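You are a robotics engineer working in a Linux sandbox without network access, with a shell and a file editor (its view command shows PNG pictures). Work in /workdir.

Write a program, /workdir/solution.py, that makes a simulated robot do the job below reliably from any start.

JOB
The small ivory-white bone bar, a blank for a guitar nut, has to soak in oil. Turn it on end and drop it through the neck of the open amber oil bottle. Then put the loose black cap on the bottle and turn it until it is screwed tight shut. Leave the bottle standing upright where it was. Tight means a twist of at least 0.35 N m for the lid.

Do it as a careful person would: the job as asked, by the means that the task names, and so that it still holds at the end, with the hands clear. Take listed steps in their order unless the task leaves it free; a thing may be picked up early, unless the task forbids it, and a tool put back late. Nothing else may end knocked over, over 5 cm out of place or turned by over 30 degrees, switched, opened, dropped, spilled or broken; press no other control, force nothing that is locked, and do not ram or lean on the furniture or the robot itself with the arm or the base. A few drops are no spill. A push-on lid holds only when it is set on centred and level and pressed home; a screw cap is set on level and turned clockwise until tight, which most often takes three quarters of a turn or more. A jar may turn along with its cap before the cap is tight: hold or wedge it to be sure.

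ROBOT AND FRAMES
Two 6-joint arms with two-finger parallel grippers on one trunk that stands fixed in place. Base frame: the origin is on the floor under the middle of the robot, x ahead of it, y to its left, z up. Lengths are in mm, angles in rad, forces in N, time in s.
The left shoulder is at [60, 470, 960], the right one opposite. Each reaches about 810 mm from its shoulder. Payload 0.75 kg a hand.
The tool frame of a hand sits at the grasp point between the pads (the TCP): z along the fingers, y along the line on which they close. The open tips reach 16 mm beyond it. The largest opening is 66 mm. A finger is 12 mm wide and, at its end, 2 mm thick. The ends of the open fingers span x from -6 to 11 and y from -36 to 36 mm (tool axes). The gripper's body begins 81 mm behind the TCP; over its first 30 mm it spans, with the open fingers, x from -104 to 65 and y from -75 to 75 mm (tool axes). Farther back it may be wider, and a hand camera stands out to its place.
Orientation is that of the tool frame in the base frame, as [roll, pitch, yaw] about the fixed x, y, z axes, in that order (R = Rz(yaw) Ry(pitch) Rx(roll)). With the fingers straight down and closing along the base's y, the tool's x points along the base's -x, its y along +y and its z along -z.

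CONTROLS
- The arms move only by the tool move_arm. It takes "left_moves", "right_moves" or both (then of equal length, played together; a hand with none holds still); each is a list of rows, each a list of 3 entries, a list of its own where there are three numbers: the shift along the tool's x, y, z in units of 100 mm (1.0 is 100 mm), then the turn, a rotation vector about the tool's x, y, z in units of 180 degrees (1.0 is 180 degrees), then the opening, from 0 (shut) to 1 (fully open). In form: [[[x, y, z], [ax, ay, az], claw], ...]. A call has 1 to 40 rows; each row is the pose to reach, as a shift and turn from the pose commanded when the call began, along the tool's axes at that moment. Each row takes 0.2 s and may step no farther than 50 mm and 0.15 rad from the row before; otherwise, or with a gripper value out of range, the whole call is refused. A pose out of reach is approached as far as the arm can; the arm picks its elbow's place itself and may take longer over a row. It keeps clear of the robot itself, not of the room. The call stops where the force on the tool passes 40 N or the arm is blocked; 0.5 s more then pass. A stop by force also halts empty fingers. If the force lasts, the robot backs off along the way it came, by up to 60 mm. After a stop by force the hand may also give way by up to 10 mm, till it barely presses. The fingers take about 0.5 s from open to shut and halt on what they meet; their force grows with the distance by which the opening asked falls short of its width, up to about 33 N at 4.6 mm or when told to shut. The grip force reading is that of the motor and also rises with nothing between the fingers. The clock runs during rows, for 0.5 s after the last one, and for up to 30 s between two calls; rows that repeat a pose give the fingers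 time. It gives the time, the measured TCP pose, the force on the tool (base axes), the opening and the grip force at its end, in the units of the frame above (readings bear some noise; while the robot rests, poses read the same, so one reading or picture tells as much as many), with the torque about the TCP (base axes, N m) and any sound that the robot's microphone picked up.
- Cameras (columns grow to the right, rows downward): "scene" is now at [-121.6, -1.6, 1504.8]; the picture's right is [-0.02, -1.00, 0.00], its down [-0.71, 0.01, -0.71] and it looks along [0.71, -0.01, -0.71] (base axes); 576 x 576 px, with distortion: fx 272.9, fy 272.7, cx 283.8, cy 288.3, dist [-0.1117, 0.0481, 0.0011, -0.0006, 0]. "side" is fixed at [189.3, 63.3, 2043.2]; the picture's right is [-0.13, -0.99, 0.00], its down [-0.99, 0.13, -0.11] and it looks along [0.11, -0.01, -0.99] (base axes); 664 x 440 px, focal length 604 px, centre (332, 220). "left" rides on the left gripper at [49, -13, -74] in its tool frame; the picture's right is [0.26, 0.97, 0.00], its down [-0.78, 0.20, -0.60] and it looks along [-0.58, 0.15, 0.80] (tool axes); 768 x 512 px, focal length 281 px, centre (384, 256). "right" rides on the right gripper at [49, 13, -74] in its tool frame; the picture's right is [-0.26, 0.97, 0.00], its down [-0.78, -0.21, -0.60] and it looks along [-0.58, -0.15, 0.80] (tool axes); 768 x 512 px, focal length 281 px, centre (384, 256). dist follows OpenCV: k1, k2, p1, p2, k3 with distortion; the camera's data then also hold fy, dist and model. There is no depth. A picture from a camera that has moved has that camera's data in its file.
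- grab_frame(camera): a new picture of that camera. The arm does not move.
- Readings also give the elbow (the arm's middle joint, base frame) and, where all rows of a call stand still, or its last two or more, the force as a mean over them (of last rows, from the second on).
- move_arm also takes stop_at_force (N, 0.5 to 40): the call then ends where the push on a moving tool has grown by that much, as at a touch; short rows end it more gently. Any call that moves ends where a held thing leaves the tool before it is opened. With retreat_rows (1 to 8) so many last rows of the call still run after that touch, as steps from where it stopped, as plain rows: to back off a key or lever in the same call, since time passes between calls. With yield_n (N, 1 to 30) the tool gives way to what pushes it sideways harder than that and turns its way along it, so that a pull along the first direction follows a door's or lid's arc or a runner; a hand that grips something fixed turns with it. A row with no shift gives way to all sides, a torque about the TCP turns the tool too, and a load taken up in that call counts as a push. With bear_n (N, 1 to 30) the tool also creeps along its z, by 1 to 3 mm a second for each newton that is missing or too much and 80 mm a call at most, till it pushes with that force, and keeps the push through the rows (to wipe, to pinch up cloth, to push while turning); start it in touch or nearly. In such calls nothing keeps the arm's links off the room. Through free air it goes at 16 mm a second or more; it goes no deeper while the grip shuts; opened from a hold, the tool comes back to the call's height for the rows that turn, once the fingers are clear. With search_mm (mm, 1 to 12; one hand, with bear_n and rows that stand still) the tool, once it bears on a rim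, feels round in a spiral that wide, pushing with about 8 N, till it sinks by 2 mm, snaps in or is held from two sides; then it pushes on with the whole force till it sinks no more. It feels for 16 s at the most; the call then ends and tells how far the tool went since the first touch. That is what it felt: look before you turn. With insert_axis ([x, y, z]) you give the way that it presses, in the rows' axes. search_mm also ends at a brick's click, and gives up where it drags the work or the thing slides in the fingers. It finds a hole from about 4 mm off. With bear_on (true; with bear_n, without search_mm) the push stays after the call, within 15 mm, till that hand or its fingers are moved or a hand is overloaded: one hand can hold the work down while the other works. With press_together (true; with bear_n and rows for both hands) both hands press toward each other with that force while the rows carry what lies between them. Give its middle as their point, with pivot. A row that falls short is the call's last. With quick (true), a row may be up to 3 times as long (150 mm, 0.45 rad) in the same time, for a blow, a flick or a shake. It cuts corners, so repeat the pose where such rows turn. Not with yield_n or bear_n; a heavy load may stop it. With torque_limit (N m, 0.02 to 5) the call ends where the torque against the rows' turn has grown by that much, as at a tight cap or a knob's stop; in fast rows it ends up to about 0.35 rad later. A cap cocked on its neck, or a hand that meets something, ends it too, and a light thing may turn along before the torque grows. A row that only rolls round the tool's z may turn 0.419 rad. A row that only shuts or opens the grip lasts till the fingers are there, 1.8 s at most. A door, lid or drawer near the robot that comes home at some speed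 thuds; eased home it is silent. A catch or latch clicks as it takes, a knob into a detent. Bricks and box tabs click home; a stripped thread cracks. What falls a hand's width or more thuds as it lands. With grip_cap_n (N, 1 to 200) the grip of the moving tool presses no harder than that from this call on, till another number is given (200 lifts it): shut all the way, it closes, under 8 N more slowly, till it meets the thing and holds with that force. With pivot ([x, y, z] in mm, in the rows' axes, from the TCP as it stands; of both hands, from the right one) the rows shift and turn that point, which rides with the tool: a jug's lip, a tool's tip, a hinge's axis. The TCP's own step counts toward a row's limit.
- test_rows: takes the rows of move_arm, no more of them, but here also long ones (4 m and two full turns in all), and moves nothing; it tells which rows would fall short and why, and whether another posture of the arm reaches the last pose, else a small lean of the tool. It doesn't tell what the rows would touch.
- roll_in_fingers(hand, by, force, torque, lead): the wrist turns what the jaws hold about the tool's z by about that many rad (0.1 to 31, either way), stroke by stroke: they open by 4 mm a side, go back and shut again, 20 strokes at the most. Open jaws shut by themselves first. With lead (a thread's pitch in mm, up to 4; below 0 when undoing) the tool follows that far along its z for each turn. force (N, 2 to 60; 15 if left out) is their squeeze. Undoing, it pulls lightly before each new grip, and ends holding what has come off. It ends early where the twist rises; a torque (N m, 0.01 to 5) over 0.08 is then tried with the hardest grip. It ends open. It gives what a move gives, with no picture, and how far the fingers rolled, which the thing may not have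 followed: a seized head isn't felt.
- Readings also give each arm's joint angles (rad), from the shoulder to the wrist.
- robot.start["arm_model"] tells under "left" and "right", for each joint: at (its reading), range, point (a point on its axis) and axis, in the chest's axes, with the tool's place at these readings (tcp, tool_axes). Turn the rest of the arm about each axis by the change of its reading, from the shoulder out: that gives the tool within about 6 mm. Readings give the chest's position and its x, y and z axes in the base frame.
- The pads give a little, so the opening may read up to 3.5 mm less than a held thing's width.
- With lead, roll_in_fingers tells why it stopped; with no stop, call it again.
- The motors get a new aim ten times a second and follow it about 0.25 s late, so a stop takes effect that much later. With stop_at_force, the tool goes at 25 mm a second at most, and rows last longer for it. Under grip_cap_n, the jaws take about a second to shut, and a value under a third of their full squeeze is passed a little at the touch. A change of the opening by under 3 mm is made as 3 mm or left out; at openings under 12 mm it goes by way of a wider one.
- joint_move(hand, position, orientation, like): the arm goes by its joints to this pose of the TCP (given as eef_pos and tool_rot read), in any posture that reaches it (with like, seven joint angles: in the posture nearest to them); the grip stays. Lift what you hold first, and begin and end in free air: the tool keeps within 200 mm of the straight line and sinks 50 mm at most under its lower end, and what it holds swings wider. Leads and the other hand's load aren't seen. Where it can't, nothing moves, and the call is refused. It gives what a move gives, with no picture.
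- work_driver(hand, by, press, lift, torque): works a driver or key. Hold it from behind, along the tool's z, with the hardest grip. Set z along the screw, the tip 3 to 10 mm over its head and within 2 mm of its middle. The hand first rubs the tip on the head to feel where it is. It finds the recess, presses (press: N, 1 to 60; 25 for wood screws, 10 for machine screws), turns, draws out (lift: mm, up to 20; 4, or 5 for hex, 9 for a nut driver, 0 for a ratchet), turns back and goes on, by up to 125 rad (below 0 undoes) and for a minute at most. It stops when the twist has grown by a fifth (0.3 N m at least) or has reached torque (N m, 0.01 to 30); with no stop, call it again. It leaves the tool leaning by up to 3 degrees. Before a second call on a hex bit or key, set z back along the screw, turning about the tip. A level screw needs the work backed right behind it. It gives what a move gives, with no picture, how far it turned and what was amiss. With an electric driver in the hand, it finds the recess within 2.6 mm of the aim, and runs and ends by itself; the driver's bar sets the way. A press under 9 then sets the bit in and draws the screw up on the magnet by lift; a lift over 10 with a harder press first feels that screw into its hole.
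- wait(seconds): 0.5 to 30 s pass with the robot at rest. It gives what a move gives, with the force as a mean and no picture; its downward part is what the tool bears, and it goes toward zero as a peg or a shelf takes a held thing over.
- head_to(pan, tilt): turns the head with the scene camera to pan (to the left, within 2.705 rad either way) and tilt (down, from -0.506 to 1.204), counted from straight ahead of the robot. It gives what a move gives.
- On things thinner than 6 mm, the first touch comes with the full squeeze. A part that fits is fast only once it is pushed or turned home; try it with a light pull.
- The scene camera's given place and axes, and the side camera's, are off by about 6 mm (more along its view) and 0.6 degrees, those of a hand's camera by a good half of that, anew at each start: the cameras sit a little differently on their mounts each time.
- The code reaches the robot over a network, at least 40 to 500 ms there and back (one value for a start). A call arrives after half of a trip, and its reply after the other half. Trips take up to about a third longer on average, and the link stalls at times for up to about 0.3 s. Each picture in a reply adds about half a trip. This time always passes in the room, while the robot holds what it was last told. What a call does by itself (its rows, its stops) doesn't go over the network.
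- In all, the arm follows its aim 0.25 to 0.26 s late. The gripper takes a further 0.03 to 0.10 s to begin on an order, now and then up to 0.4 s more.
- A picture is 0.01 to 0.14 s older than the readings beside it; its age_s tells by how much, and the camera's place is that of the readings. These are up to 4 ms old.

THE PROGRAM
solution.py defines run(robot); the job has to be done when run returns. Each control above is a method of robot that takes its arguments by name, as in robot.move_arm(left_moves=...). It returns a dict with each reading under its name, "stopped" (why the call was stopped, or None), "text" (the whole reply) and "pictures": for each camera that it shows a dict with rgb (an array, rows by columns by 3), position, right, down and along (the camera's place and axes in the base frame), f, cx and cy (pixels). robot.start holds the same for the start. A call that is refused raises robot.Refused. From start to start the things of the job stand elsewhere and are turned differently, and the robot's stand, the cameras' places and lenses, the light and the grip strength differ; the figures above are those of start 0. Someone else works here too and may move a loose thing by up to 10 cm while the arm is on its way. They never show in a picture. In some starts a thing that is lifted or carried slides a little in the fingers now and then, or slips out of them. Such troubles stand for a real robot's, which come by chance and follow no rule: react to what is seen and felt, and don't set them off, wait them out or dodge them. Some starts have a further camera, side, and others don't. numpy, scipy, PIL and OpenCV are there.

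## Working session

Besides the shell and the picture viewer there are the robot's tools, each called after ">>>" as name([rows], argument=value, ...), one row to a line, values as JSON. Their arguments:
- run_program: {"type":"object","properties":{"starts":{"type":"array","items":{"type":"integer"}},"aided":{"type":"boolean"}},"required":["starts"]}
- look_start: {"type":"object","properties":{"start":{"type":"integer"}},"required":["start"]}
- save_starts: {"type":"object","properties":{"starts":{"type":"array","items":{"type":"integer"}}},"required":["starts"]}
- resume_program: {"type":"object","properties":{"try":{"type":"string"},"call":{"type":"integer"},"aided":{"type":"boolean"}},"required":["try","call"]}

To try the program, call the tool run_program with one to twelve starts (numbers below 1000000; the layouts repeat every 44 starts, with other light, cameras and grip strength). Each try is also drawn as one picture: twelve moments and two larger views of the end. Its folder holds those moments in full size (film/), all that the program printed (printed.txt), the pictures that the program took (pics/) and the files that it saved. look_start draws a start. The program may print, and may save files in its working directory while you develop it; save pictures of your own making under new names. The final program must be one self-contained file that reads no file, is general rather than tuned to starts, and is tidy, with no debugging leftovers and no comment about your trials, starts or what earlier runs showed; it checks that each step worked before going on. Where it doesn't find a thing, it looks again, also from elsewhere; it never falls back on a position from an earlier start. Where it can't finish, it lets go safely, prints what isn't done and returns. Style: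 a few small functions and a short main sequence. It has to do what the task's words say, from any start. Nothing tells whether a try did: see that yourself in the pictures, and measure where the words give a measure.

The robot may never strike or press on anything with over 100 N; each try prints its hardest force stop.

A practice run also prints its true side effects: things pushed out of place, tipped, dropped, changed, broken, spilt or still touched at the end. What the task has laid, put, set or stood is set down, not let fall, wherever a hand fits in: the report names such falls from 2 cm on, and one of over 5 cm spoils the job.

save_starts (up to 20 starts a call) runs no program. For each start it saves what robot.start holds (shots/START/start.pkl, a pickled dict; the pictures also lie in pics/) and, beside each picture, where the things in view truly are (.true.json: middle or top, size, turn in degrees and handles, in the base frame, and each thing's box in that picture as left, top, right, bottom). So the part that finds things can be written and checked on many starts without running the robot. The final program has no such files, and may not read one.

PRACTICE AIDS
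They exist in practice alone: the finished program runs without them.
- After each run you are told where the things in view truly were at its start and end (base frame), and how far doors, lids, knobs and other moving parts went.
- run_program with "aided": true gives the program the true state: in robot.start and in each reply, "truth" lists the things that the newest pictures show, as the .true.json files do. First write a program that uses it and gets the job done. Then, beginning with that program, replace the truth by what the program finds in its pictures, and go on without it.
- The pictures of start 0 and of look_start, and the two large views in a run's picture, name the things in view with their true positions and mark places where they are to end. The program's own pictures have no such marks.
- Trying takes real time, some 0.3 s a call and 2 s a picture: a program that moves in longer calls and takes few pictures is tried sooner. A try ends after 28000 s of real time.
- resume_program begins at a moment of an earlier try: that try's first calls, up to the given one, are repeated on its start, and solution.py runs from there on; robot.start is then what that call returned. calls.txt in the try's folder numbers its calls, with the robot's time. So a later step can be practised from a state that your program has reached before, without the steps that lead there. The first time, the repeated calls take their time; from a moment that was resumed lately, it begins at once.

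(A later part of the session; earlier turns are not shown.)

```bash
cd /workdir; ls; ls runs; wc -l src/*; cat mk.sh last.sh; cat dev/shim.py
```

```text
__pycache__
cache
dev
last.sh
mk.sh
pics
runs
shots
solution.py
src
start0
t0.py
t1.py
t2.py
t3.py
t4.py
t5.py
004_start5
005_start5
005_start7
006_start5
007_start0
007_start12
007_start20
007_start24
008_start12
009_start12
010_start12
011_start12
012_start12
   73 src/a_geom.py
   65 src/b_kin.py
  110 src/c_view.py
  114 src/d_see.py
  119 src/e_arm.py
   87 src/f_plan.py
  233 src/g_job.py
  801 total
#!/bin/bash
# mk.sh [nocache] [extra.py]: dev build
cd /workdir; { cat src/*.py; [ -n "$2" ] && cat $2; cat dev/shim.py; [ "$1" = nocache ] && echo "CACHE=False" || echo "CACHE=True"; } > solution.py; python3 -m py_compile solution.py
#!/bin/bash
d=$(ls -d /workdir/runs/* | tail -1); [ -n "$2" ] && d=$(ls -d /workdir/runs/*_start$2 | tail -1); tail -n ${1:-40} $d/trace.txt | cut -c1-${W:-220}


# ---- dev shim
import pickle, os, time, traceback
np.set_printoptions(precision=1, suppress=True, linewidth=220)
START = int(os.getcwd().split('start')[-1]); TR = open('trace.txt', 'w'); VIEWS = []; FITS = []
def tr(*a): print(*a, file=TR, flush=True)
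class Rec:
    def __init__(s, robot): s.r = robot; s.start = robot.start; s.Refused = robot.Refused; s.n = 0; s.last = robot.start
    def __getattr__(s, n):
        def f(**k):
            o = getattr(s.r, n)(**k); s.n += 1
            if 'left_eef_pos' in o: s.last = o
            if n not in ('move_arm', 'wait', 'grab_frame', 'joint_move') or o.get('stopped') or 'sound' in o['text'].lower() or any(x in k for x in ('bear_n', 'torque_limit')):
                tr('  #%d' % s.n, n, {a: b for a, b in k.items() if 'moves' not in a and a not in ('like', 'position', 'orientation')}, '|', ' '.join(l for l in o['text'].split('\n') if not l.startswith(('left_', 'right_', 'chest', 'head', 'time_s')))[:500])
            return o
        return f
def _wrap(cls, name, fmt):
    old = getattr(cls, name)
    def new(s, *a, **k):
        n0 = s.robot.n
        try: return old(s, *a, **k)
        finally: tr('#%d(%d) %.0fs' % (s.robot.n, s.robot.n - n0, s.robot.last['time_s']), s.name[0], name, fmt(s, *a, **k))
    setattr(cls, name, new)
def _F(s): return 'F%s' % np.array(s.robot.last[s.name + '_wrist_force']).round()
_wrap(Arm, 'glide', lambda s, T, *a, **k: '%s err %s %.1fdeg wd%.0f %s' % (T[:3, 3], s.pose[:3, 3] - T[:3, 3], norm(rotvec(inv(T) @ s.pose)) / DEG, s.stretch(T), _F(s)))
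_wrap(Arm, 'grip', lambda s, o, **k: '%s -> %s %sN' % (o, s.width, s.robot.last[s.name + '_gripper_force']))
_wrap(Arm, 'travel', lambda s, q: '%s q%s err %s' % (s.pose[:3, 3].round(), q, s.pose[:3, 3] - s.true_pose(q)[:3, 3]))
_send = Arm.send; SENDS = []
def _sd(s, commands, openings, **k):
    q = s.q
    try: return _send(s, commands, openings, **k)
    finally: SENDS.append((s.robot.n, s.name, q, np.array(commands), s.q, s.width))
Arm.send = _sd
_look = Arm.look
def _l(s):
    v = _look(s); v.n = s.robot.n; v.tool = s.pose; VIEWS.append(v); return v
Arm.look = _l
_settle = settle
def settle(views, parts, pose, freedoms):
    P, sc = _settle(views, parts, pose, freedoms)
    if len(views) < 12:
        tr('   settle', [v.n for v in views], 'parts', len(parts), len(parts[0][0]), P[:3, 3], 'moved', P[:3, 3] - pose[:3, 3], '%.1fdeg' % (norm(rotvec(inv(pose) @ P)) / DEG), 'score %.2f' % sc)
        FITS.append(([v.n for v in views], parts, pose, P, freedoms, sc))
    return P, sc
_survey = Cell.survey
def _s(s):
    f = '/workdir/cache/%d.pkl' % START
    if CACHE and os.path.exists(f):
        for a in s.arms: a.park()
        xs, clear, s.bench, poses = pickle.load(open(f, 'rb'))
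        for a, x, c in zip(s.arms, xs, clear): a.set_errors(x); a.clear = c
        for t, p in zip(s.things, poses): t.pose = p
    else:
        _survey(s); tr('cal med %.2f' % calibrate.med)
        pickle.dump((calibrate.x.reshape(2, -1), [a.clear for a in s.arms], s.bench, [t.pose for t in s.things]), open(f, 'wb'))
    for t in s.things: tr(t.name, None if t.pose is None else t.pose[:3, 3])
    s.n_survey = len(VIEWS); global CELL; CELL = s
Cell.survey = _s
_run = run
def run(robot):
    try: _run(Rec(robot))
    finally:
        out = [dict(n=v.n, name=v.arm.name, rgb=v.rgb.astype(np.uint8), T=v.T, K=v.K, tool=v.tool, q=v.q, read=v.read) for v in VIEWS]
        pickle.dump(dict(views=out, fits=FITS, sends=SENDS, clear={v.arm.name: v.arm.clear for v in VIEWS}), open('views.pkl', 'wb'))
```

```bash
cd /workdir; cat src/a_geom.py src/b_kin.py src/c_view.py
```

```text
"""Drop the bone nut blank into the oil bottle and screw the cap on tight.

Both arms first calibrate themselves on the wood grain of the bench, so that hand cameras and fingers share one
exact frame. Lengths are in mm, angles in rad, poses are 4 x 4 matrices in that frame.
"""
import itertools
from dataclasses import dataclass

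import cv2
import numpy as np
from numpy.linalg import inv, norm
from scipy.ndimage import map_coordinates
from scipy.spatial.distance import cdist
from scipy.spatial.transform import Rotation

X, Y, Z = np.eye(3)
DEG = np.pi / 180
BENCH = 900.0                                   # height of the bench top


class Failed(Exception):
    """A step could not be done."""


# ---------------------------------------------------------------- geometry

def rot(axis, angle=1.0):
    return cv2.Rodrigues(np.asarray(axis, float) * angle)[0]


def rotvec(R):
    return Rotation.from_matrix(R[:3, :3]).as_rotvec()


def frame(R=np.eye(3), p=(0, 0, 0)):
    T = np.eye(4)
    T[:3, :3], T[:3, 3] = R, p
    return T


def twist(x):
    return frame(rot(x[:3]), x[3:6])


def apply(T, points):
    return np.asarray(points, float) @ T[:3, :3].T + T[:3, 3]


def shifted(T, by):
    return frame(p=by) @ T


def between(A, B, step):
    """Poses on the straight way from A to B, at most step apart."""
    shift, turn = B[:3, 3] - A[:3, 3], rotvec(inv(A) @ B)
    n = int(max(norm(shift) / step, norm(turn) / 0.06)) + 1
    return [frame(A[:3, :3] @ rot(turn, k / n), A[:3, 3] + shift * k / n) for k in range(1, n + 1)]


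def aim(heading, pitch, roll=0.0):
    """Tool axes with the fingers swung up from straight down by pitch, toward heading."""
    return rot(Z, heading) @ rot(Y, -pitch) @ np.diag([-1.0, 1, -1]) @ rot(Z, roll)


def fit(residual, sigma, widths):
    """Robust Gauss-Newton fit with Gaussian priors round zero; one step for each outlier width."""
    x = np.zeros(len(sigma))
    for width in widths:
        r = residual(x)
        J = np.array([(residual(x + step) - r) * 1e3 for step in np.diag(sigma * 1e-3)]).T
        Jw = 0.1 * J.T / (width ** 2 + r ** 2)
        x -= sigma * np.linalg.solve(Jw @ J + np.eye(len(x)), Jw @ r + x / sigma)
    return x
# ---------------------------------------------------------------- one arm

JOINTS = [0, 1, 3, 4, 5, 6]
PARK = np.array([0, -0.337, 1.585, 0, 1.9, 0])


class Kinematics:
    """Closed-form model of an arm, and the errors (base, joint zeros, camera mount) between readings and truth."""

    def __init__(self, start, name):
        model = start["arm_model"][name]
        points = np.array(model["point"])
        upper = points[3] - points[1]
        self.name, self.sign = name, model["axis"][0][2]
        self.shoulder = points[1] + start["chest position"]
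        self.links = norm(upper), norm(points[5] - points[3]), norm(model["tcp"] - points[5])
        self.bend = np.arctan2(upper @ rot(Z, self.sign * model["at"][0]) @ X, upper[2]) - model["at"][1]
        self.limits = np.array(model["range"])[JOINTS]
        self.set_errors(np.zeros(17))

    def set_errors(self, x):
        self.base = frame(p=self.shoulder) @ twist(x[:6]) @ frame(p=-self.shoulder)
        self.zeros = np.r_[0, x[6:11]]
        self.mount = twist(x[11:])

    def fk(self, q):
        turn = rot(Z, self.sign * q[0])
        forearm = turn @ rot(Y, q[1] + q[2] - np.pi / 2)
        R = forearm @ rot(X, self.sign * q[3]) @ rot(Y, q[4]) @ rot(X, self.sign * q[5]) @ rot(Y, np.pi / 2)
        directions = [turn @ rot(Y, q[1] + self.bend) @ Z, forearm[:, 0], R[:, 2]]
        return frame(R, self.shoulder + np.dot(self.links, directions))

    def ik(self, T):
        """The joint angles for T in both postures of the wrist; none if it is out of reach."""
        a, b, hand = self.links
        wrist = T[:3, 3] - T[:3, 2] * hand - self.shoulder
        d = norm(wrist)
        if not 100 < d < a + b:
            return []
        heading, rise = np.arctan2(wrist[1], wrist[0]), np.arcsin(wrist[2] / d)
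        lift = np.pi / 2 - rise - np.arccos((a * a + d * d - b * b) / (2 * a * d)) - self.bend
        dip = np.arccos((b * b + d * d - a * a) / (2 * b * d)) - rise
        M = (rot(Z, heading) @ rot(Y, dip)).T @ T[:3, :3] @ rot(Y, -np.pi / 2)
        return [np.array([self.sign * heading, lift, dip + np.pi / 2 - lift,
                          self.sign * np.arctan2(k * M[1, 0], -k * M[2, 0]), k * np.arccos(np.clip(M[0, 0], -1, 1)),
                          self.sign * np.arctan2(k * M[0, 1], k * M[0, 2])]) for k in (1, -1)]

    def true_pose(self, q):
        return self.base @ self.fk(q + self.zeros)

    def postures(self, T):
        """Joint readings, inside the joints' ranges, at which the tool truly is at T."""
        both = [q - self.zeros for q in self.ik(inv(self.base) @ T)]
        return [q for q in both if np.all(q > self.limits[:, 0] + 0.06) and np.all(q < self.limits[:, 1] - 0.06)]

    def stretch(self, T):
        return norm(T[:3, 3] - T[:3, 2] * self.links[2] - self.shoulder)

    def bearing(self, point):
        return np.arctan2(point[1] - self.shoulder[1], point[0] - self.shoulder[0])

    def lag(self, q):
        """How far each joint's command must be off its place to move it backward, and forward."""
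        arm = norm((apply(self.fk(q), -100 * Z) - self.shoulder)[:2])
        return np.array([[-2, -0.080 * arm, -12, -2, -4, -3], [2, -0.009 * arm, -2, 2, 4, 3]]) / 1000


# ---------------------------------------------------------------- pictures

MAP_ORIGIN, MAP_STEP, MAP_SIZE = np.array([210.0, -480.0]), 0.8, (720, 1200)


class View:
    """A hand camera's picture with the camera's true pose."""

    def __init__(self, arm, q, picture):
        self.arm, self.q, rgb = arm, q, picture["rgb"].astype(np.float32)
        self.rgb = rgb  #DEV
        axes = np.array([picture[key] for key in ("right", "down", "along")]).T
        self.read = frame(Rotation.from_matrix(axes).as_matrix(), picture["position"])
        f = picture["f"]
        self.K = np.array([[f, 0, picture["cx"] - 0.5], [0, f, picture["cy"] - 0.5], [0, 0, 1]])
        self.level = np.log(cv2.GaussianBlur(rgb[..., 1:].mean(2), (0, 0), 0.6) + 20)
        self.pale = self.level > np.percentile(self.level, 92) - 0.55
        self.update()

    def update(self):
        self.T = self.arm.true_pose(self.q) @ inv(self.arm.fk(self.q)) @ self.read @ self.arm.mount
        self.eye, self.rays = self.T[:3, 3], (self.T[:3, :3] @ inv(self.K)).T

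    def project(self, points):
        p = (points - self.eye) @ self.T[:3, :3] @ self.K.T
        return p[..., :2] / np.maximum(p[..., 2:], 1e-3)

    def on_bench(self, pixels):
        rays = pixels @ self.rays[:2] + self.rays[2]
        return self.eye + rays * (BENCH - self.eye[2]) / rays[:, 2:]

    def from_above(self, image, z=BENCH):
        """The image laid onto the plane at height z; zero where that is not seen, or only at a flat angle."""
        corner = np.r_[MAP_ORIGIN, z] - self.eye
        H = self.K @ self.T[:3, :3].T @ np.c_[X * MAP_STEP, Y * MAP_STEP, corner]
        out = cv2.warpPerspective(image.astype(np.float32), H, MAP_SIZE, flags=cv2.WARP_INVERSE_MAP | cv2.INTER_LINEAR)
        i, j = np.arange(MAP_SIZE[0])[None], np.arange(MAP_SIZE[1])[:, None]
        far = np.hypot(corner[0] + i * MAP_STEP, corner[1] + j * MAP_STEP) > -2 * corner[2]
        out[far | (H[2, 0] * i + H[2, 1] * j + H[2, 2] < 1)] = 0
        return out


def shrunk(mask, radius):
    return cv2.erode(mask.astype(np.uint8), cv2.getStructuringElement(cv2.MORPH_ELLIPSE, (2 * radius + 1,) * 2))


def masked_blur(image, mask, sigma):
    mask = mask.astype(np.float32)
    return cv2.GaussianBlur(image * mask, (0, 0), sigma) / (cv2.GaussianBlur(mask, (0, 0), sigma) + 1e-4)


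# ---------------------------------------------------------------- calibration

ERROR_SIZES = np.r_[0.7 * DEG, 0.7 * DEG, 2 * DEG, 2, 2, 2, [3 * DEG] * 5, [0.4 * DEG] * 3, 3, 3, 5]


def grain_features(view):
    """SIFT features of the bench's grain seen from above: places on the bench, pixels, descriptors."""
    mask = view.from_above(shrunk(view.pale, 3)) > 0.99
    if mask.sum() < 5000:
        return None
    level = view.from_above(view.level)
    grain = (masked_blur(level, mask, 0.8) - masked_blur(level, mask, 6)) * mask
    grain = np.clip(128 + 22 * grain / (np.median(np.abs(grain[mask])) + 1e-4), 0, 255).astype(np.uint8)
    sift = cv2.SIFT_create(1200, contrastThreshold=0.01, edgeThreshold=20)
    keys, descriptors = sift.detectAndCompute(grain, shrunk(mask, 6))
    if len(keys) < 20:
        return None
    places = MAP_ORIGIN + MAP_STEP * np.array([key.pt for key in keys])
    return places, view.project(np.c_[places, np.full(len(places), BENCH)]), descriptors


def match_grain(a, b):
    """Pixels of the same spots of the bench in two views."""
    near = (cdist(a[0], b[0]) < 90).astype(np.uint8)
    best = cv2.BFMatcher().knnMatch(a[2], b[2], 2, mask=near)
    pairs = np.array([(m[0].queryIdx, m[0].trainIdx) for m in best
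                      if len(m) == 2 and m[0].distance < 0.8 * m[1].distance])
    if len(pairs) < 12:
        return None
    good = cv2.findHomography(a[0][pairs[:, 0]], b[0][pairs[:, 1]], cv2.RANSAC, 1.5)[1].ravel() > 0
    pairs = pairs[good][::1 + good.sum() // 80]
    return (a[1][pairs[:, 0]], b[1][pairs[:, 1]]) if len(pairs) >= 10 else None


def calibrate(arms, views):
    """Fits both arms' errors so that all views agree on the bench.

    Returns the spots of bare bench that agree, and for each arm how many of its views take part.
    """
    seen = [(view, features) for view in views if (features := grain_features(view))]
    links = [(v, w, *pixels) for (v, a), (w, b) in itertools.combinations(seen, 2) if (pixels := match_grain(a, b))]
    if not links:
        return np.zeros((0, 2)), [0, 0]

    def gaps(x):
        for arm, errors in zip(arms, x.reshape(2, -1)):
            arm.set_errors(errors)
        for view in views:
            view.update()
        return [np.c_[w.project(v.on_bench(a)) - b, v.project(w.on_bench(b)) - a] for v, w, a, b in links]

    x = fit(lambda x: np.concatenate(gaps(x)).ravel(), np.tile(ERROR_SIZES, 2), [30, 10, 3, 1, 0.5, 0.5])
    agree = [norm(gap, axis=1) < 1.5 for gap in gaps(x)]
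    calibrate.x = x; calibrate.med = np.median(np.abs(np.concatenate(gaps(x))))  #DEV
    used = {view for link, good in zip(links, agree) if good.mean() > 0.5 for view in link[:2]}
    spots = np.concatenate([v.on_bench(a[good])[:, :2] for (v, _, a, _), good in zip(links, agree)])
    return spots, [sum(view.arm is arm for view in used) for arm in arms]
```

```bash
cd /workdir; cat src/d_see.py src/e_arm.py
```

```text
# ---------------------------------------------------------------- things

def cylinder(radius, *heights):
    return np.array([radius * rot(Z, k * np.pi / 16) @ X + z * Z for k in range(32) for z in heights])


def box(*spans):
    return np.array(list(itertools.product(*spans)), float)


@dataclass
class Thing:
    """A thing's shape, in a frame on the bench under its middle."""
    name: str
    parts: list                 # convex outlines, each with its step in log brightness from outside to inside
    patch: tuple                # height, length and width of the level patch by which it is spotted from above
    least: float                # the share of its outlines that must show
    balls: list                 # (x, y, z, radius) that fill it, to keep clear of
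    pose: np.ndarray = None


RIM = 128.0                     # height of the bottle's mouth


def bottle_shape():
    body, ring, hole = np.r_[cylinder(23.5, 0, 80), cylinder(11.5, 108)], cylinder(13.6, 109.5, 111), cylinder(10.9, 110.3)
    balls = [(0, 0, z, r) for z, r in ((5, 25), (25, 25), (45, 25), (65, 25), (85, 22), (105, 15), (118, 15))]
    return Thing("bottle", [(body, -0.4), (ring, -0.4), (hole, 0.4)], (80, 40, 40), 0.3, balls)


def cap_shape():
    return Thing("cap", [(cylinder(14, 0, 16), -0.4)], (8, 24, 24), 0.7, [(0, 0, 3, 16)])


def bar_shape(width=5, height=9):
    top = box((-22, 22), (-width / 2, width / 2), [height])
    return Thing("bar", [(top, 0.12)], (height, 42, width - 1), 0.78, [(x, 0, 3, 7) for x in (-17, -6, 6, 17)])


def balls_of(*things):
    return np.concatenate([np.c_[apply(t.pose, np.array(t.balls)[:, :3]), np.array(t.balls)[:, 3]]
                           for t in things if t.pose is not None] + [[(0, 0, 0, 0)]])


ON_BENCH = np.diag([0, 0, 0.04, 1, 1, 0])[2:5]
IN_FINGERS = np.diag([0, 0.04, 0, 1, 0, 1])[1::2]


def outline(view, corners):
    """Points round the silhouette of a convex shape, and their outward directions in the picture."""
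    pixels = view.project(corners).astype(np.float32)
    ring = cv2.convexHull(pixels, returnPoints=False).ravel()
    ring = np.r_[ring, ring[0]]
    sides = np.diff(pixels[ring], axis=0)
    way = np.r_[0, np.cumsum(norm(sides, axis=1))]
    at = (np.arange(80) + 0.5) / 80 * way[-1]
    along = sides[np.searchsorted(way, at) - 1]
    points = np.array([np.interp(at, way, c) for c in corners[ring].T]).T
    return points, along[:, ::-1] * [1, -1] / norm(along, axis=1, keepdims=True)


def contrast(view, parts, poses, gap):
    """For each pose, the share of the parts' outlines that lies on edges of the picture."""
    scores, level = [], np.where(view.arm.clear, view.level, np.nan)
    moves = poses @ inv(poses[0])
    for corners, step in parts:
        points, out = outline(view, apply(poses[0], corners))
        pixels = view.project(points @ moves[:, :3, :3].transpose(0, 2, 1) + moves[:, None, :3, 3])
        inner, outer = (map_coordinates(level, (pixels + side * gap * out).T[::-1], order=1, cval=np.nan)
                        for side in (-1, 1))
        rise = np.nan_to_num(inner - outer)
        scores.append(np.tanh(rise / step if step else np.abs(rise) / 0.25).mean(0))
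    return np.mean(scores, 0)


def settle(views, parts, pose, freedoms):
    """Searches ever finer along the freedoms (twists in the thing's frame) for the pose that fits the views best."""
    steps = np.array(list(itertools.product((0, -1, 1, -2, 2, -3, 3), repeat=len(freedoms)))) @ freedoms
    for scale, gap in ((2.5, 3), (1, 2), (0.4, 1.5), (0.15, 1.2)):
        poses = pose @ np.array([twist(step * scale) for step in steps])
        pose = poses[sum(contrast(view, parts, poses, gap) for view in views).argmax()]
    scores = sorted(contrast(view, parts, pose[None], 1.8)[0] for view in views)
    return pose, np.mean(scores[-1 - len(scores) // 8:])


def candidates(thing, views, bench):
    """The likeliest poses of a thing on the bench, from all views laid over each other at its height."""
    (height, length, width), step = thing.patch, thing.parts[0][1]
    total = count = 0
    for view in views:
        mask = view.from_above(view.arm.clear, BENCH + height) > 0.99
        level = view.from_above(view.level, BENCH + height)
        total = total + np.tanh((level - masked_blur(level, mask & (view.from_above(view.pale, BENCH + height) > 0.5), 20)) / step) * mask
        count = count + mask
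    merged = (total / (count + 0.5)).astype(np.float32)
    grid = np.dstack(np.meshgrid(*[np.arange(-45, 46) * MAP_STEP] * 2))
    yaws, answers = np.arange(0, np.pi, 0.13) if length > width else [0], []
    for yaw in yaws:
        beyond = (np.abs(grid @ rot(Z, yaw)[:2, :2]) - [length / 2, width / 2]).max(2)
        inner, outer = beyond < 0, (beyond > 1) & (beyond < 3 + width / 3)
        answers.append(cv2.filter2D(merged, -1, inner / inner.sum() - outer / outer.sum()))
    best = np.max(answers, 0) * bench
    for _ in range(4):
        j, i = np.unravel_index(best.argmax(), best.shape)
        cv2.circle(best, (int(i), int(j)), 30, 0, -1)
        yield frame(rot(Z, yaws[np.argmax([a[j, i] for a in answers])]), np.r_[MAP_ORIGIN + MAP_STEP * np.array([i, j]), BENCH])


def bench_map(spots):
    """The part of the map that the spots span."""
    hull = cv2.convexHull(((spots - MAP_ORIGIN) / MAP_STEP).astype(np.int32))
    return cv2.fillConvexPoly(np.zeros(MAP_SIZE[::-1], np.uint8), hull, 1)


# ---------------------------------------------------------------- moving an arm

OPEN = 66.0
FINGERS = np.array([[(-8, 30, -20), (12, 42, 16)], [(-8, -42, -20), (12, -30, 16)],
                    [(-15, 30, -81), (20, 68, -20)], [(-15, -68, -81), (20, -30, -20)]])
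BODY = np.array([[(-45, -75, -130), (65, 75, -81)], [(-104, -35, -130), (0, 35, -81)], [(-45, -45, -240), (45, 45, -130)]])
BODY_CORNERS = np.concatenate([box(*part.T) for part in BODY])
HIGH = 1060.0                                   # a hand that travels keeps above this


def lowest(T):
    return min(apply(T, BODY_CORNERS)[:, 2].min(), T[2, 3] - 35)


def clearance(T, balls):
    """The least gap between the open hand and some balls (x, y, z, radius)."""
    centres, parts = apply(inv(T), balls[:, :3])[:, None], np.r_[FINGERS, BODY]
    return (norm(centres - np.clip(centres, parts[:, 0], parts[:, 1]), axis=2) - balls[:, 3:]).min()


class Arm(Kinematics):
    """An arm that is moved by true poses."""

    def __init__(self, robot, name):
        super().__init__(robot.start, name)
        self.robot, self.opening, self.clear = robot, OPEN, None
        self.note(robot.start)
        self.command = self.q

    def note(self, reply):
        position, turn, joints, self.width = (reply[f"{self.name}_{key}"] for key in
                                              ("eef_pos", "tool_rot", "joint angles", "gripper_width"))
        joints = np.array(joints)[JOINTS]
        finer = self.ik(frame(Rotation.from_euler("xyz", turn).as_matrix(), position))
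        self.q = next((q for q in finer if np.abs(q - joints).max() < 0.03), joints)

    @property
    def pose(self):
        return self.true_pose(self.q)

    def call(self, control, **arguments):
        try:
            reply = getattr(self.robot, control)(**arguments)
        except self.robot.Refused as refusal:
            raise Failed(f"the {self.name} arm refused to move: {refusal}")
        self.note(reply)
        return reply

    def look(self):
        self.call("wait", seconds=0.5)
        return View(self, self.q, self.robot.grab_frame(camera=self.name)["pictures"][self.name])

    def send(self, commands, openings, **options):
        """One call of move_arm, from the first joint command through the others."""
        steps = inv(self.fk(commands[0])) @ np.array([self.fk(q) for q in commands[1:]])
        rows = [[(step[:3, 3] / 100).tolist(), (rotvec(step) / np.pi).tolist(), float(opening / OPEN)]
                for step, opening in zip(steps, openings)]
        self.command = commands[-1]
        reply = self.call("move_arm", **{f"{self.name}_moves": rows}, **options)
        if reply["stopped"]:
            raise Failed(f"the {self.name} arm was stopped: {reply['stopped']}")

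    def follow(self, path):
        """Moves through joint angles, each joint commanded ahead by the lag that it has in its direction."""
        at, lead = self.q, np.clip(self.command - self.q, *self.lag(self.q))
        commands = [at + lead]
        for q in path:
            moves = np.abs(q - at) > 0.001
            lead, at = np.where(moves, np.where(q < at, *self.lag(q)), lead), np.where(moves, q, at)
            step = inv(self.fk(commands[-1])) @ self.fk(at + lead)
            rows = int(max(norm(step[:3, 3]) / 45, norm(rotvec(step)) / 0.14)) + 1
            commands += list(np.linspace(commands[-1], at + lead, rows + 1)[1:])
        for first in range(0, len(commands) - 1, 20):
            self.send(commands[first:first + 21], [self.opening] * 20)

    def trace(self, poses):
        path = [self.q]
        for T in poses:
            path.append(min(self.postures(T), key=lambda q: norm(q - path[-1]), default=np.inf))
            if norm(path[-1] - path[-2]) > 1:
                raise Failed(f"a pose is out of the {self.name} arm's reach")
        self.follow(path[1:])

    def glide(self, T, step=10, corrections=3):
        """Goes straight to T, and corrects what the soft joints have left."""
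        for _ in range(1 + corrections):
            self.trace(between(self.pose, T, step))
            error = inv(T) @ self.pose
            if norm(error[:3, 3]) < 0.9 and norm(rotvec(error)) < 0.012:
                return

    def grip(self, opening, **options):
        """Opens or shuts the fingers slowly. Returns the width that they come to."""
        openings = np.r_[np.linspace(self.width, opening, int(abs(opening - self.width) / 7) + 2)[1:], [opening] * 3]
        self.opening = opening
        self.send([self.command] * (len(openings) + 1), openings, **options)
        return self.width

    def raised(self, q, height):
        """q with the whole arm swung up at the shoulder till the hand is above height."""
        while lowest(self.true_pose(q)) < height and q[1] > self.limits[1, 0] + 0.1:
            q = q - [0, 0.02, 0, 0, 0, 0]
        return q

    def travel(self, q):
        """Goes up, over everything on the bench to above q, and down to it."""
        for height in HIGH + np.arange(0, 250, 20):
            start, end = self.raised(self.q, height), self.raised(q, height)
            if min(lowest(self.true_pose(way)) for way in np.linspace(start, end, 20)) > HIGH - 10:
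                break
        for goal, step in ((start, 0.035), (end, 0.06), (q, 0.035)):
            rows = int(np.abs((goal - self.q) * [1, 1, 1, 0.5, 0.5, 0.5]).max() / step + 0.7)
            self.follow(np.linspace(self.q, goal, rows + 1)[1:])

    def park(self):
        if norm(self.q - PARK) > 0.2:
            self.travel(PARK)
```

```bash
cd /workdir; cat src/f_plan.py src/g_job.py
```

```text
# ---------------------------------------------------------------- choosing poses

def cheapest(options, what):
    best = min(options, key=lambda option: option[0], default=(np.inf,))
    if best[0] == np.inf:
        raise Failed(f"found no way to {what}")
    return best


def posture(arm, T):
    """The handiest joint angles for T, after what they cost."""
    stretch = arm.stretch(T)
    cost = (max(stretch - 480, 0) ** 2 + max(270 - stretch, 0) ** 2) / 500 if stretch < 585 else np.inf
    return min(((cost + abs(q[3]) + 40 * max(0.3 - abs(q[4]), 0) + 30 * max(abs(q[3]) - 2.8, abs(q[5]) - 2.8, 0), q)
                for q in arm.postures(T)), key=lambda option: option[0], default=(np.inf, None))


def effort(arm, T, balls):
    """What it costs to come down to T: strain, and nearness to the bench and to the balls."""
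    cost = posture(arm, T)[0]
    if cost == np.inf:
        return cost
    gap = min(clearance(shifted(T, height * Z), balls) for height in range(0, 150, 25))
    gap = min(gap, apply(T, BODY_CORNERS)[:, 2].min() - BENCH)
    return cost + max(25 - gap, 0) ** 2 / 20 if gap > 5 else np.inf


def pinch(point, heading, pitch, gap):
    """The tool pose with the fingertips round point, and their lowest corner gap above the bench."""
    R = aim(heading, pitch)
    position = point - R @ [2, 0, 12]
    position[2] = BENCH + gap + 16 * np.cos(pitch) + 6 * np.sin(pitch)
    return frame(R, position)


def bar_grasps(bar, arm):
    """Ways to take the bar by one end: cost, tool pose, and the pose of its other end in the tool.

    With a skew, the fingers turn the bar as they shut.
    """
    middle = apply(bar.pose, Z * bar.patch[0] / 2)
    for end, pitch, skew in itertools.product((1, -1), np.arange(10, 55, 8) * DEG, np.arange(-3, 4) * 17 * DEG):
        along, hold = end * bar.pose[:3, 0], 13 - 4 * abs(skew)
        heading, point = np.arctan2(along[1], along[0]), middle - hold * along
        foot = frame(rot(Z, heading) @ rot(Y, -np.pi / 2), middle + 22 * along)
        yield (25 * skew ** 2 + 6 * abs(pitch - 0.6), pinch(point, heading + skew, pitch, 0),
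               inv(pinch(point, heading, pitch, 0)) @ foot)


def cap_grasps(cap, arm):
    """Ways to take the cap: cost, tool pose, and the pose of its underside in the tool."""
    centre = cap.pose[:3, 3]
    for pitch, turn in itertools.product(np.arange(0, 60, 8) * DEG, np.arange(-6, 7) * 20 * DEG):
        heading = arm.bearing(centre) + turn
        T = pinch(centre + 3 * np.sin(pitch) * rot(Z, heading) @ X, heading, pitch, 3)
        yield 6 * pitch + abs(turn), T, inv(T) @ frame(rot(Z, heading), centre)


def bottle_grasp(arm, point, turn, pitch):
    return frame(aim(arm.bearing(point) + turn, pitch), np.r_[point[:2], BENCH + 68])


def over_mouth(bottle, turn, height):
    return frame(rot(Z, turn), bottle.pose[:3, 3] + (RIM + height) * Z)


def turn_over_mouth(arm, watcher, foot, bottle):
    """How best to turn a held thing over the bottle, so that the other hand sees it from the side: cost, turn."""
    sight = rot(Z, watcher.bearing(bottle.pose[:3, 3])) @ X
    poses = {turn: over_mouth(bottle, turn, 15) @ inv(foot) for turn in np.arange(24) * 15 * DEG}
    return min((posture(arm, T)[0] + 15 * (T[:3, 0] @ sight) ** 2 + 15 * (T[:3, 2] @ sight) ** 2, turn)
               for turn, T in poses.items())


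def lookout(arm, point, heading=None):
    """Joint angles at which the hand's camera looks down at point, if possible along heading or against it."""
    options = []
    for turn, roll, pitch in itertools.product(np.arange(-3, 4) * 15 * DEG, (2.7, -2.7, np.pi), (1.05, 0.8)):
        way = arm.bearing(point) + turn
        R = aim(way, pitch, roll)
        for distance in (140, 190):
            cost, q = posture(arm, frame(R, point - distance * R[:, 2]))
            cost += abs(turn) + distance / 20 + (0 if heading is None else 30 * np.sin(way - heading) ** 2 - 20 * pitch)
            options.append((cost, q))
    return cheapest(options, "look there")[1]


# ---------------------------------------------------------------- the two arms and the bench

# Stations of a hand, from its shoulder: bearing (degrees), radius, height, pitch and roll (degrees).
CALIBRATION_STATIONS = [(45, 400, 1100, 0, 0), (52, 490, 1100, 25, 0), (58, 490, 1100, 25, -85), (36, 490, 1100, 25, 85),
                        (45, 400, 1100, 0, 100), (45, 500, 1100, 20, 160)]
SEARCH_STATIONS = [(25, 560, 1125, 52, 160), (47, 590, 1125, 52, 160), (66, 560, 1125, 52, 160), (55, 440, 1125, 52, 160),
                   (40, 620, 1140, 65, 160)]


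class Cell:
    """Both arms and what is known of the things on the bench."""

    def __init__(self, robot):
        self.arms = [Arm(robot, name) for name in ("left", "right")]
        self.things = self.bottle, self.bar, self.cap = bottle_shape(), bar_shape(), cap_shape()
        self.bench = None

    def other(self, arm):
        return self.arms[arm is self.arms[0]]

    def balls(self, but=None):
        return balls_of(*(thing for thing in self.things if thing is not but))

    def tour(self, stations):
        """Pictures from the stations, by one hand after the other."""
        views = []
        for arm in self.arms:
            self.other(arm).park()
            for bearing, radius, height, pitch, roll in stations:
                heading = arm.sign * bearing * DEG
                position = np.r_[arm.shoulder[:2], height] + radius * rot(Z, heading) @ X
                T = frame(aim(heading, pitch * DEG, arm.sign * roll * DEG), position)
                arm.travel(min(arm.ik(T), key=lambda q: abs(q[3])))
                views.append(arm.look())
        self.arms[1].park()
        return views

    def survey(self):
        """Calibrates the arms, and finds the bench and the things on it."""
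        views = self.tour(CALIBRATION_STATIONS + SEARCH_STATIONS)
        spots, counts = calibrate(self.arms, views)
        if min(counts) < 7:
            raise Failed("too little of the bench was seen to calibrate the arms")
        self.bench = bench_map(spots)
        for arm in self.arms:
            arm.clear = shrunk(np.any([view.pale for view in views if view.arm is arm], 0), 2)
        for thing in self.things:
            self.search(thing, views)

    def confirm(self, thing, views, pose):
        """Whether the views show the thing near pose; if so, that is its pose from now on."""
        pose, score = settle(views, thing.parts, pose, ON_BENCH[thing is not self.bar:])
        if score > thing.least:
            thing.pose = pose
        return score > thing.least

    def search(self, thing, views):
        thing.pose = None
        return any(self.confirm(thing, views, pose) for pose in candidates(thing, views, self.bench))

    def on_bench(self, point, margin):
        i, j = ((point[:2] - MAP_ORIGIN) / MAP_STEP).astype(int)
        n = int(margin / MAP_STEP)
        return min(i, j) >= n and self.bench[j - n:j + n + 1, i - n:i + n + 1].all()

    def locate(self, thing):
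        """Looks where the thing was, and all over the bench if it is not there."""
        if thing.pose is not None:
            point = apply(thing.pose, thing.patch[0] * Z)
            arm = min(self.arms, key=lambda arm: norm(point - arm.shoulder))
            self.other(arm).park()
            arm.travel(arm.raised(lookout(arm, point), HIGH))
            if self.confirm(thing, [arm.look()], thing.pose):
                return
        if not self.search(thing, self.tour(SEARCH_STATIONS)):
            raise Failed(f"the {thing.name} was not found")


# ---------------------------------------------------------------- the bottle

def work_place(cell):
    """Where one hand can hold the bottle while the other comes straight down on it: the holder and the place."""
    home, balls, options = cell.bottle.pose[:3, 3], cell.balls(but=cell.bottle), []
    for holder, x, y in itertools.product(cell.arms, range(270, 520, 15), range(-300, 301, 15)):
        place, turner = np.array([x, y, BENCH]), cell.other(holder)
        if cell.on_bench(place, 45):
            cost = posture(turner, frame(aim(turner.bearing(place), 0), place + (RIM + 15) * Z))[0]
            cost += sum(posture(holder, bottle_grasp(holder, point, 0, 1.3))[0] for point in (home, place))
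            room = norm(balls[:, :2] - place[:2], axis=1).min()
            options.append((cost + norm(place - home) / 60 + max(130 - room, 0) ** 2 / 150, holder, place))
    return cheapest(options, "place the bottle for both hands")[1:]


def way_round(cell, start, end):
    """Points from start to end that keep the bottle on the bench and clear of the other things."""
    balls, options = cell.balls(but=cell.bottle), []
    for dx, dy in itertools.product(range(-150, 151, 15), repeat=2):
        corner = (start + end) / 2 + [dx, dy, 0]
        points = np.r_[np.linspace(start, corner, 25), np.linspace(corner, end, 25)[1:]]
        gaps = (cdist(points[:, :2], balls[:, :2]) - balls[:, 3]).min(1) - 24
        if cell.on_bench(corner, 30):
            cost = norm(corner - start) + norm(end - corner) + (np.maximum(18 - gaps, 0) ** 2).sum()
            options.append((cost + np.hypot(dx, dy) / 50, points))
    return cheapest(options, "carry the bottle")[1]


def hold_bottle(cell, holder, way):
    """Takes the bottle round its body, so that it can be carried along the way. Returns the grasp's turn and pitch."""
    balls, bottle = cell.balls(but=cell.bottle), cell.bottle
    _, turn, pitch = cheapest(((max(effort(holder, bottle_grasp(holder, point, turn, pitch), balls) for point in way[::6])
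                                + 3 * abs(turn) - 10 * pitch, turn, pitch)
                               for turn in np.arange(-3, 4) * 0.2 for pitch in (1.15, 1.25, 1.38)), "hold the bottle")
    before = bottle_grasp(holder, bottle.pose[:3, 3], turn, pitch) @ frame(p=-65 * Z)
    holder.travel(posture(holder, before)[1])
    holder.glide(before)
    settle([holder.look()], bottle.parts, bottle.pose, ON_BENCH[1:])
    holder.glide(bottle_grasp(holder, bottle.pose[:3, 3], turn, pitch))
    if not 42 < holder.grip(0) < 52:
        raise Failed("the bottle is not in the fingers")
    return turn, pitch


def carry_bottle(cell, holder, way, grasp):
    """Carries the held bottle just above the bench, stands it at the way's end and leaves it."""
    poses = [shifted(bottle_grasp(holder, point, *grasp), 6 * Z) for point in way]
    if norm(way[-1] - way[0]) > 3:
        holder.glide(poses[0], corrections=1)
        for part in np.array_split(poses, 3):
            holder.trace(part)
            tr('carry', holder.pose[:3, 3] - part[-1][:3, 3], holder.width)  #DEV
        holder.glide(poses[-1], corrections=1)
        holder.glide(shifted(poses[-1], -7 * Z), 3, corrections=0)
    cell.bottle.pose = frame(p=np.r_[holder.pose[:2, 3], BENCH])
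    holder.grip(OPEN)
    holder.glide(holder.pose @ frame(p=-65 * Z), corrections=0)


def move_bottle(cell, holder, place):
    cell.locate(cell.bottle)
    cell.other(holder).park()
    way = way_round(cell, cell.bottle.pose[:3, 3], place)
    carry_bottle(cell, holder, way, hold_bottle(cell, holder, way))


# ---------------------------------------------------------------- the bar and the cap

def pick_up(cell, thing, grasps):
    """Takes the thing with the hand and grasp that suit both its place and the bottle's. Returns hand and foot."""
    cell.locate(thing)
    balls, options, turns = cell.balls(but=thing), [], {}
    for arm in cell.arms:
        for cost, T, foot in grasps(thing, arm):
            cost += effort(arm, T, balls)
            if cost < np.inf:
                key = arm.name, round(foot[2, 2], 2)
                turns[key] = turns.get(key) or turn_over_mouth(arm, cell.other(arm), foot, cell.bottle)
                options.append((cost + turns[key][0], arm, T, foot))
    cost, arm, T, foot = cheapest(options, f"take the {thing.name}")
    tr('pick', thing.name, arm.name, 'cost %.1f' % cost, 'pitch %.0f' % (np.arccos(-T[2, 2]) / DEG))  #DEV
    cell.other(arm).park()
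    above, before = shifted(T, 40 * Z), thing.pose
    arm.travel(posture(arm, above)[1])
    arm.glide(above)
    if not cell.confirm(thing, [arm.look()], before):
        raise Failed(f"the {thing.name} is no longer where it was")
    T = thing.pose @ inv(before) @ T
    arm.glide(shifted(T, 10 * Z), corrections=1)
    arm.glide(T, 4, corrections=2)
    arm.grip(0)
    foot = foot @ frame(p=(T[2, 3] - arm.pose[2, 3]) * (T @ foot)[2, :3])
    arm.glide(above, corrections=0)
    return arm, foot


def seen_in_fingers(view, arm, foot, corners):
    """The held thing's foot in the tool as the view shows it, and how well it shows."""
    pivot = frame(p=12 * Z)
    parts = [(apply(inv(pivot) @ foot, corners), 0)]
    pose, score = max((settle([view], parts, arm.pose @ pivot @ frame(rot(Y, tilt)), IN_FINGERS) for tilt in (0, -0.45, 0.45)),
                      key=lambda found: found[1])
    return inv(arm.pose) @ pose @ inv(pivot) @ foot, score


def line_up(cell, arm, foot, corners):
    """Brings the held thing's foot upright over the bottle's mouth. Returns the tool pose with it at the rim."""
    watcher, bottle = cell.other(arm), cell.bottle
    turn = turn_over_mouth(arm, watcher, foot, bottle)[1]
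    above = over_mouth(bottle, turn, 20) @ inv(foot)
    arm.travel(posture(arm, above)[1])
    watcher.travel(lookout(watcher, apply(bottle.pose, RIM * Z), turn + np.pi / 2))
    for height in (20, 8):
        arm.glide(over_mouth(bottle, turn, height) @ inv(foot))
        view = watcher.look()
        cell.confirm(bottle, [view], bottle.pose)
        foot, score = seen_in_fingers(view, arm, foot, corners)
    arm.glide(over_mouth(bottle, turn, 4) @ inv(foot))
    return over_mouth(bottle, turn, 0) @ inv(foot)


def drop_bar(cell):
    arm, foot = pick_up(cell, cell.bar, bar_grasps)
    at_rim = line_up(cell, arm, foot, box((-4.5, 4.5), (-2.5, 2.5), (0, 44)))
    arm.glide(shifted(at_rim, -15 * Z), 4, corrections=0)
    cell.other(arm).look()  #DEV
    arm.grip(25)
    cell.bar.pose = None
    cell.other(arm).look()  #DEV
    arm.glide(shifted(at_rim, 20 * Z), corrections=0)
    arm.grip(OPEN)


def set_cap(cell):
    arm, foot = pick_up(cell, cell.cap, cap_grasps)
    at_rim = line_up(cell, arm, foot, cylinder(14, 0, 16))
    for depth in (4, 8, 12, 16):
        arm.glide(shifted(at_rim, -depth * Z), 2, corrections=0)
        cell.other(arm).look()  #DEV
    arm.grip(OPEN)
    cell.other(arm).look()  #DEV
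    arm.glide(shifted(at_rim, 20 * Z), corrections=0)
    cell.other(arm).look(); arm.look()  #DEV


def run(robot):
    cell = Cell(robot)
    cell.survey()
    holder, place = work_place(cell)
    tr('work place', holder.name, place)  #DEV
    move_bottle(cell, holder, place)
    drop_bar(cell)
    set_cap(cell)
```

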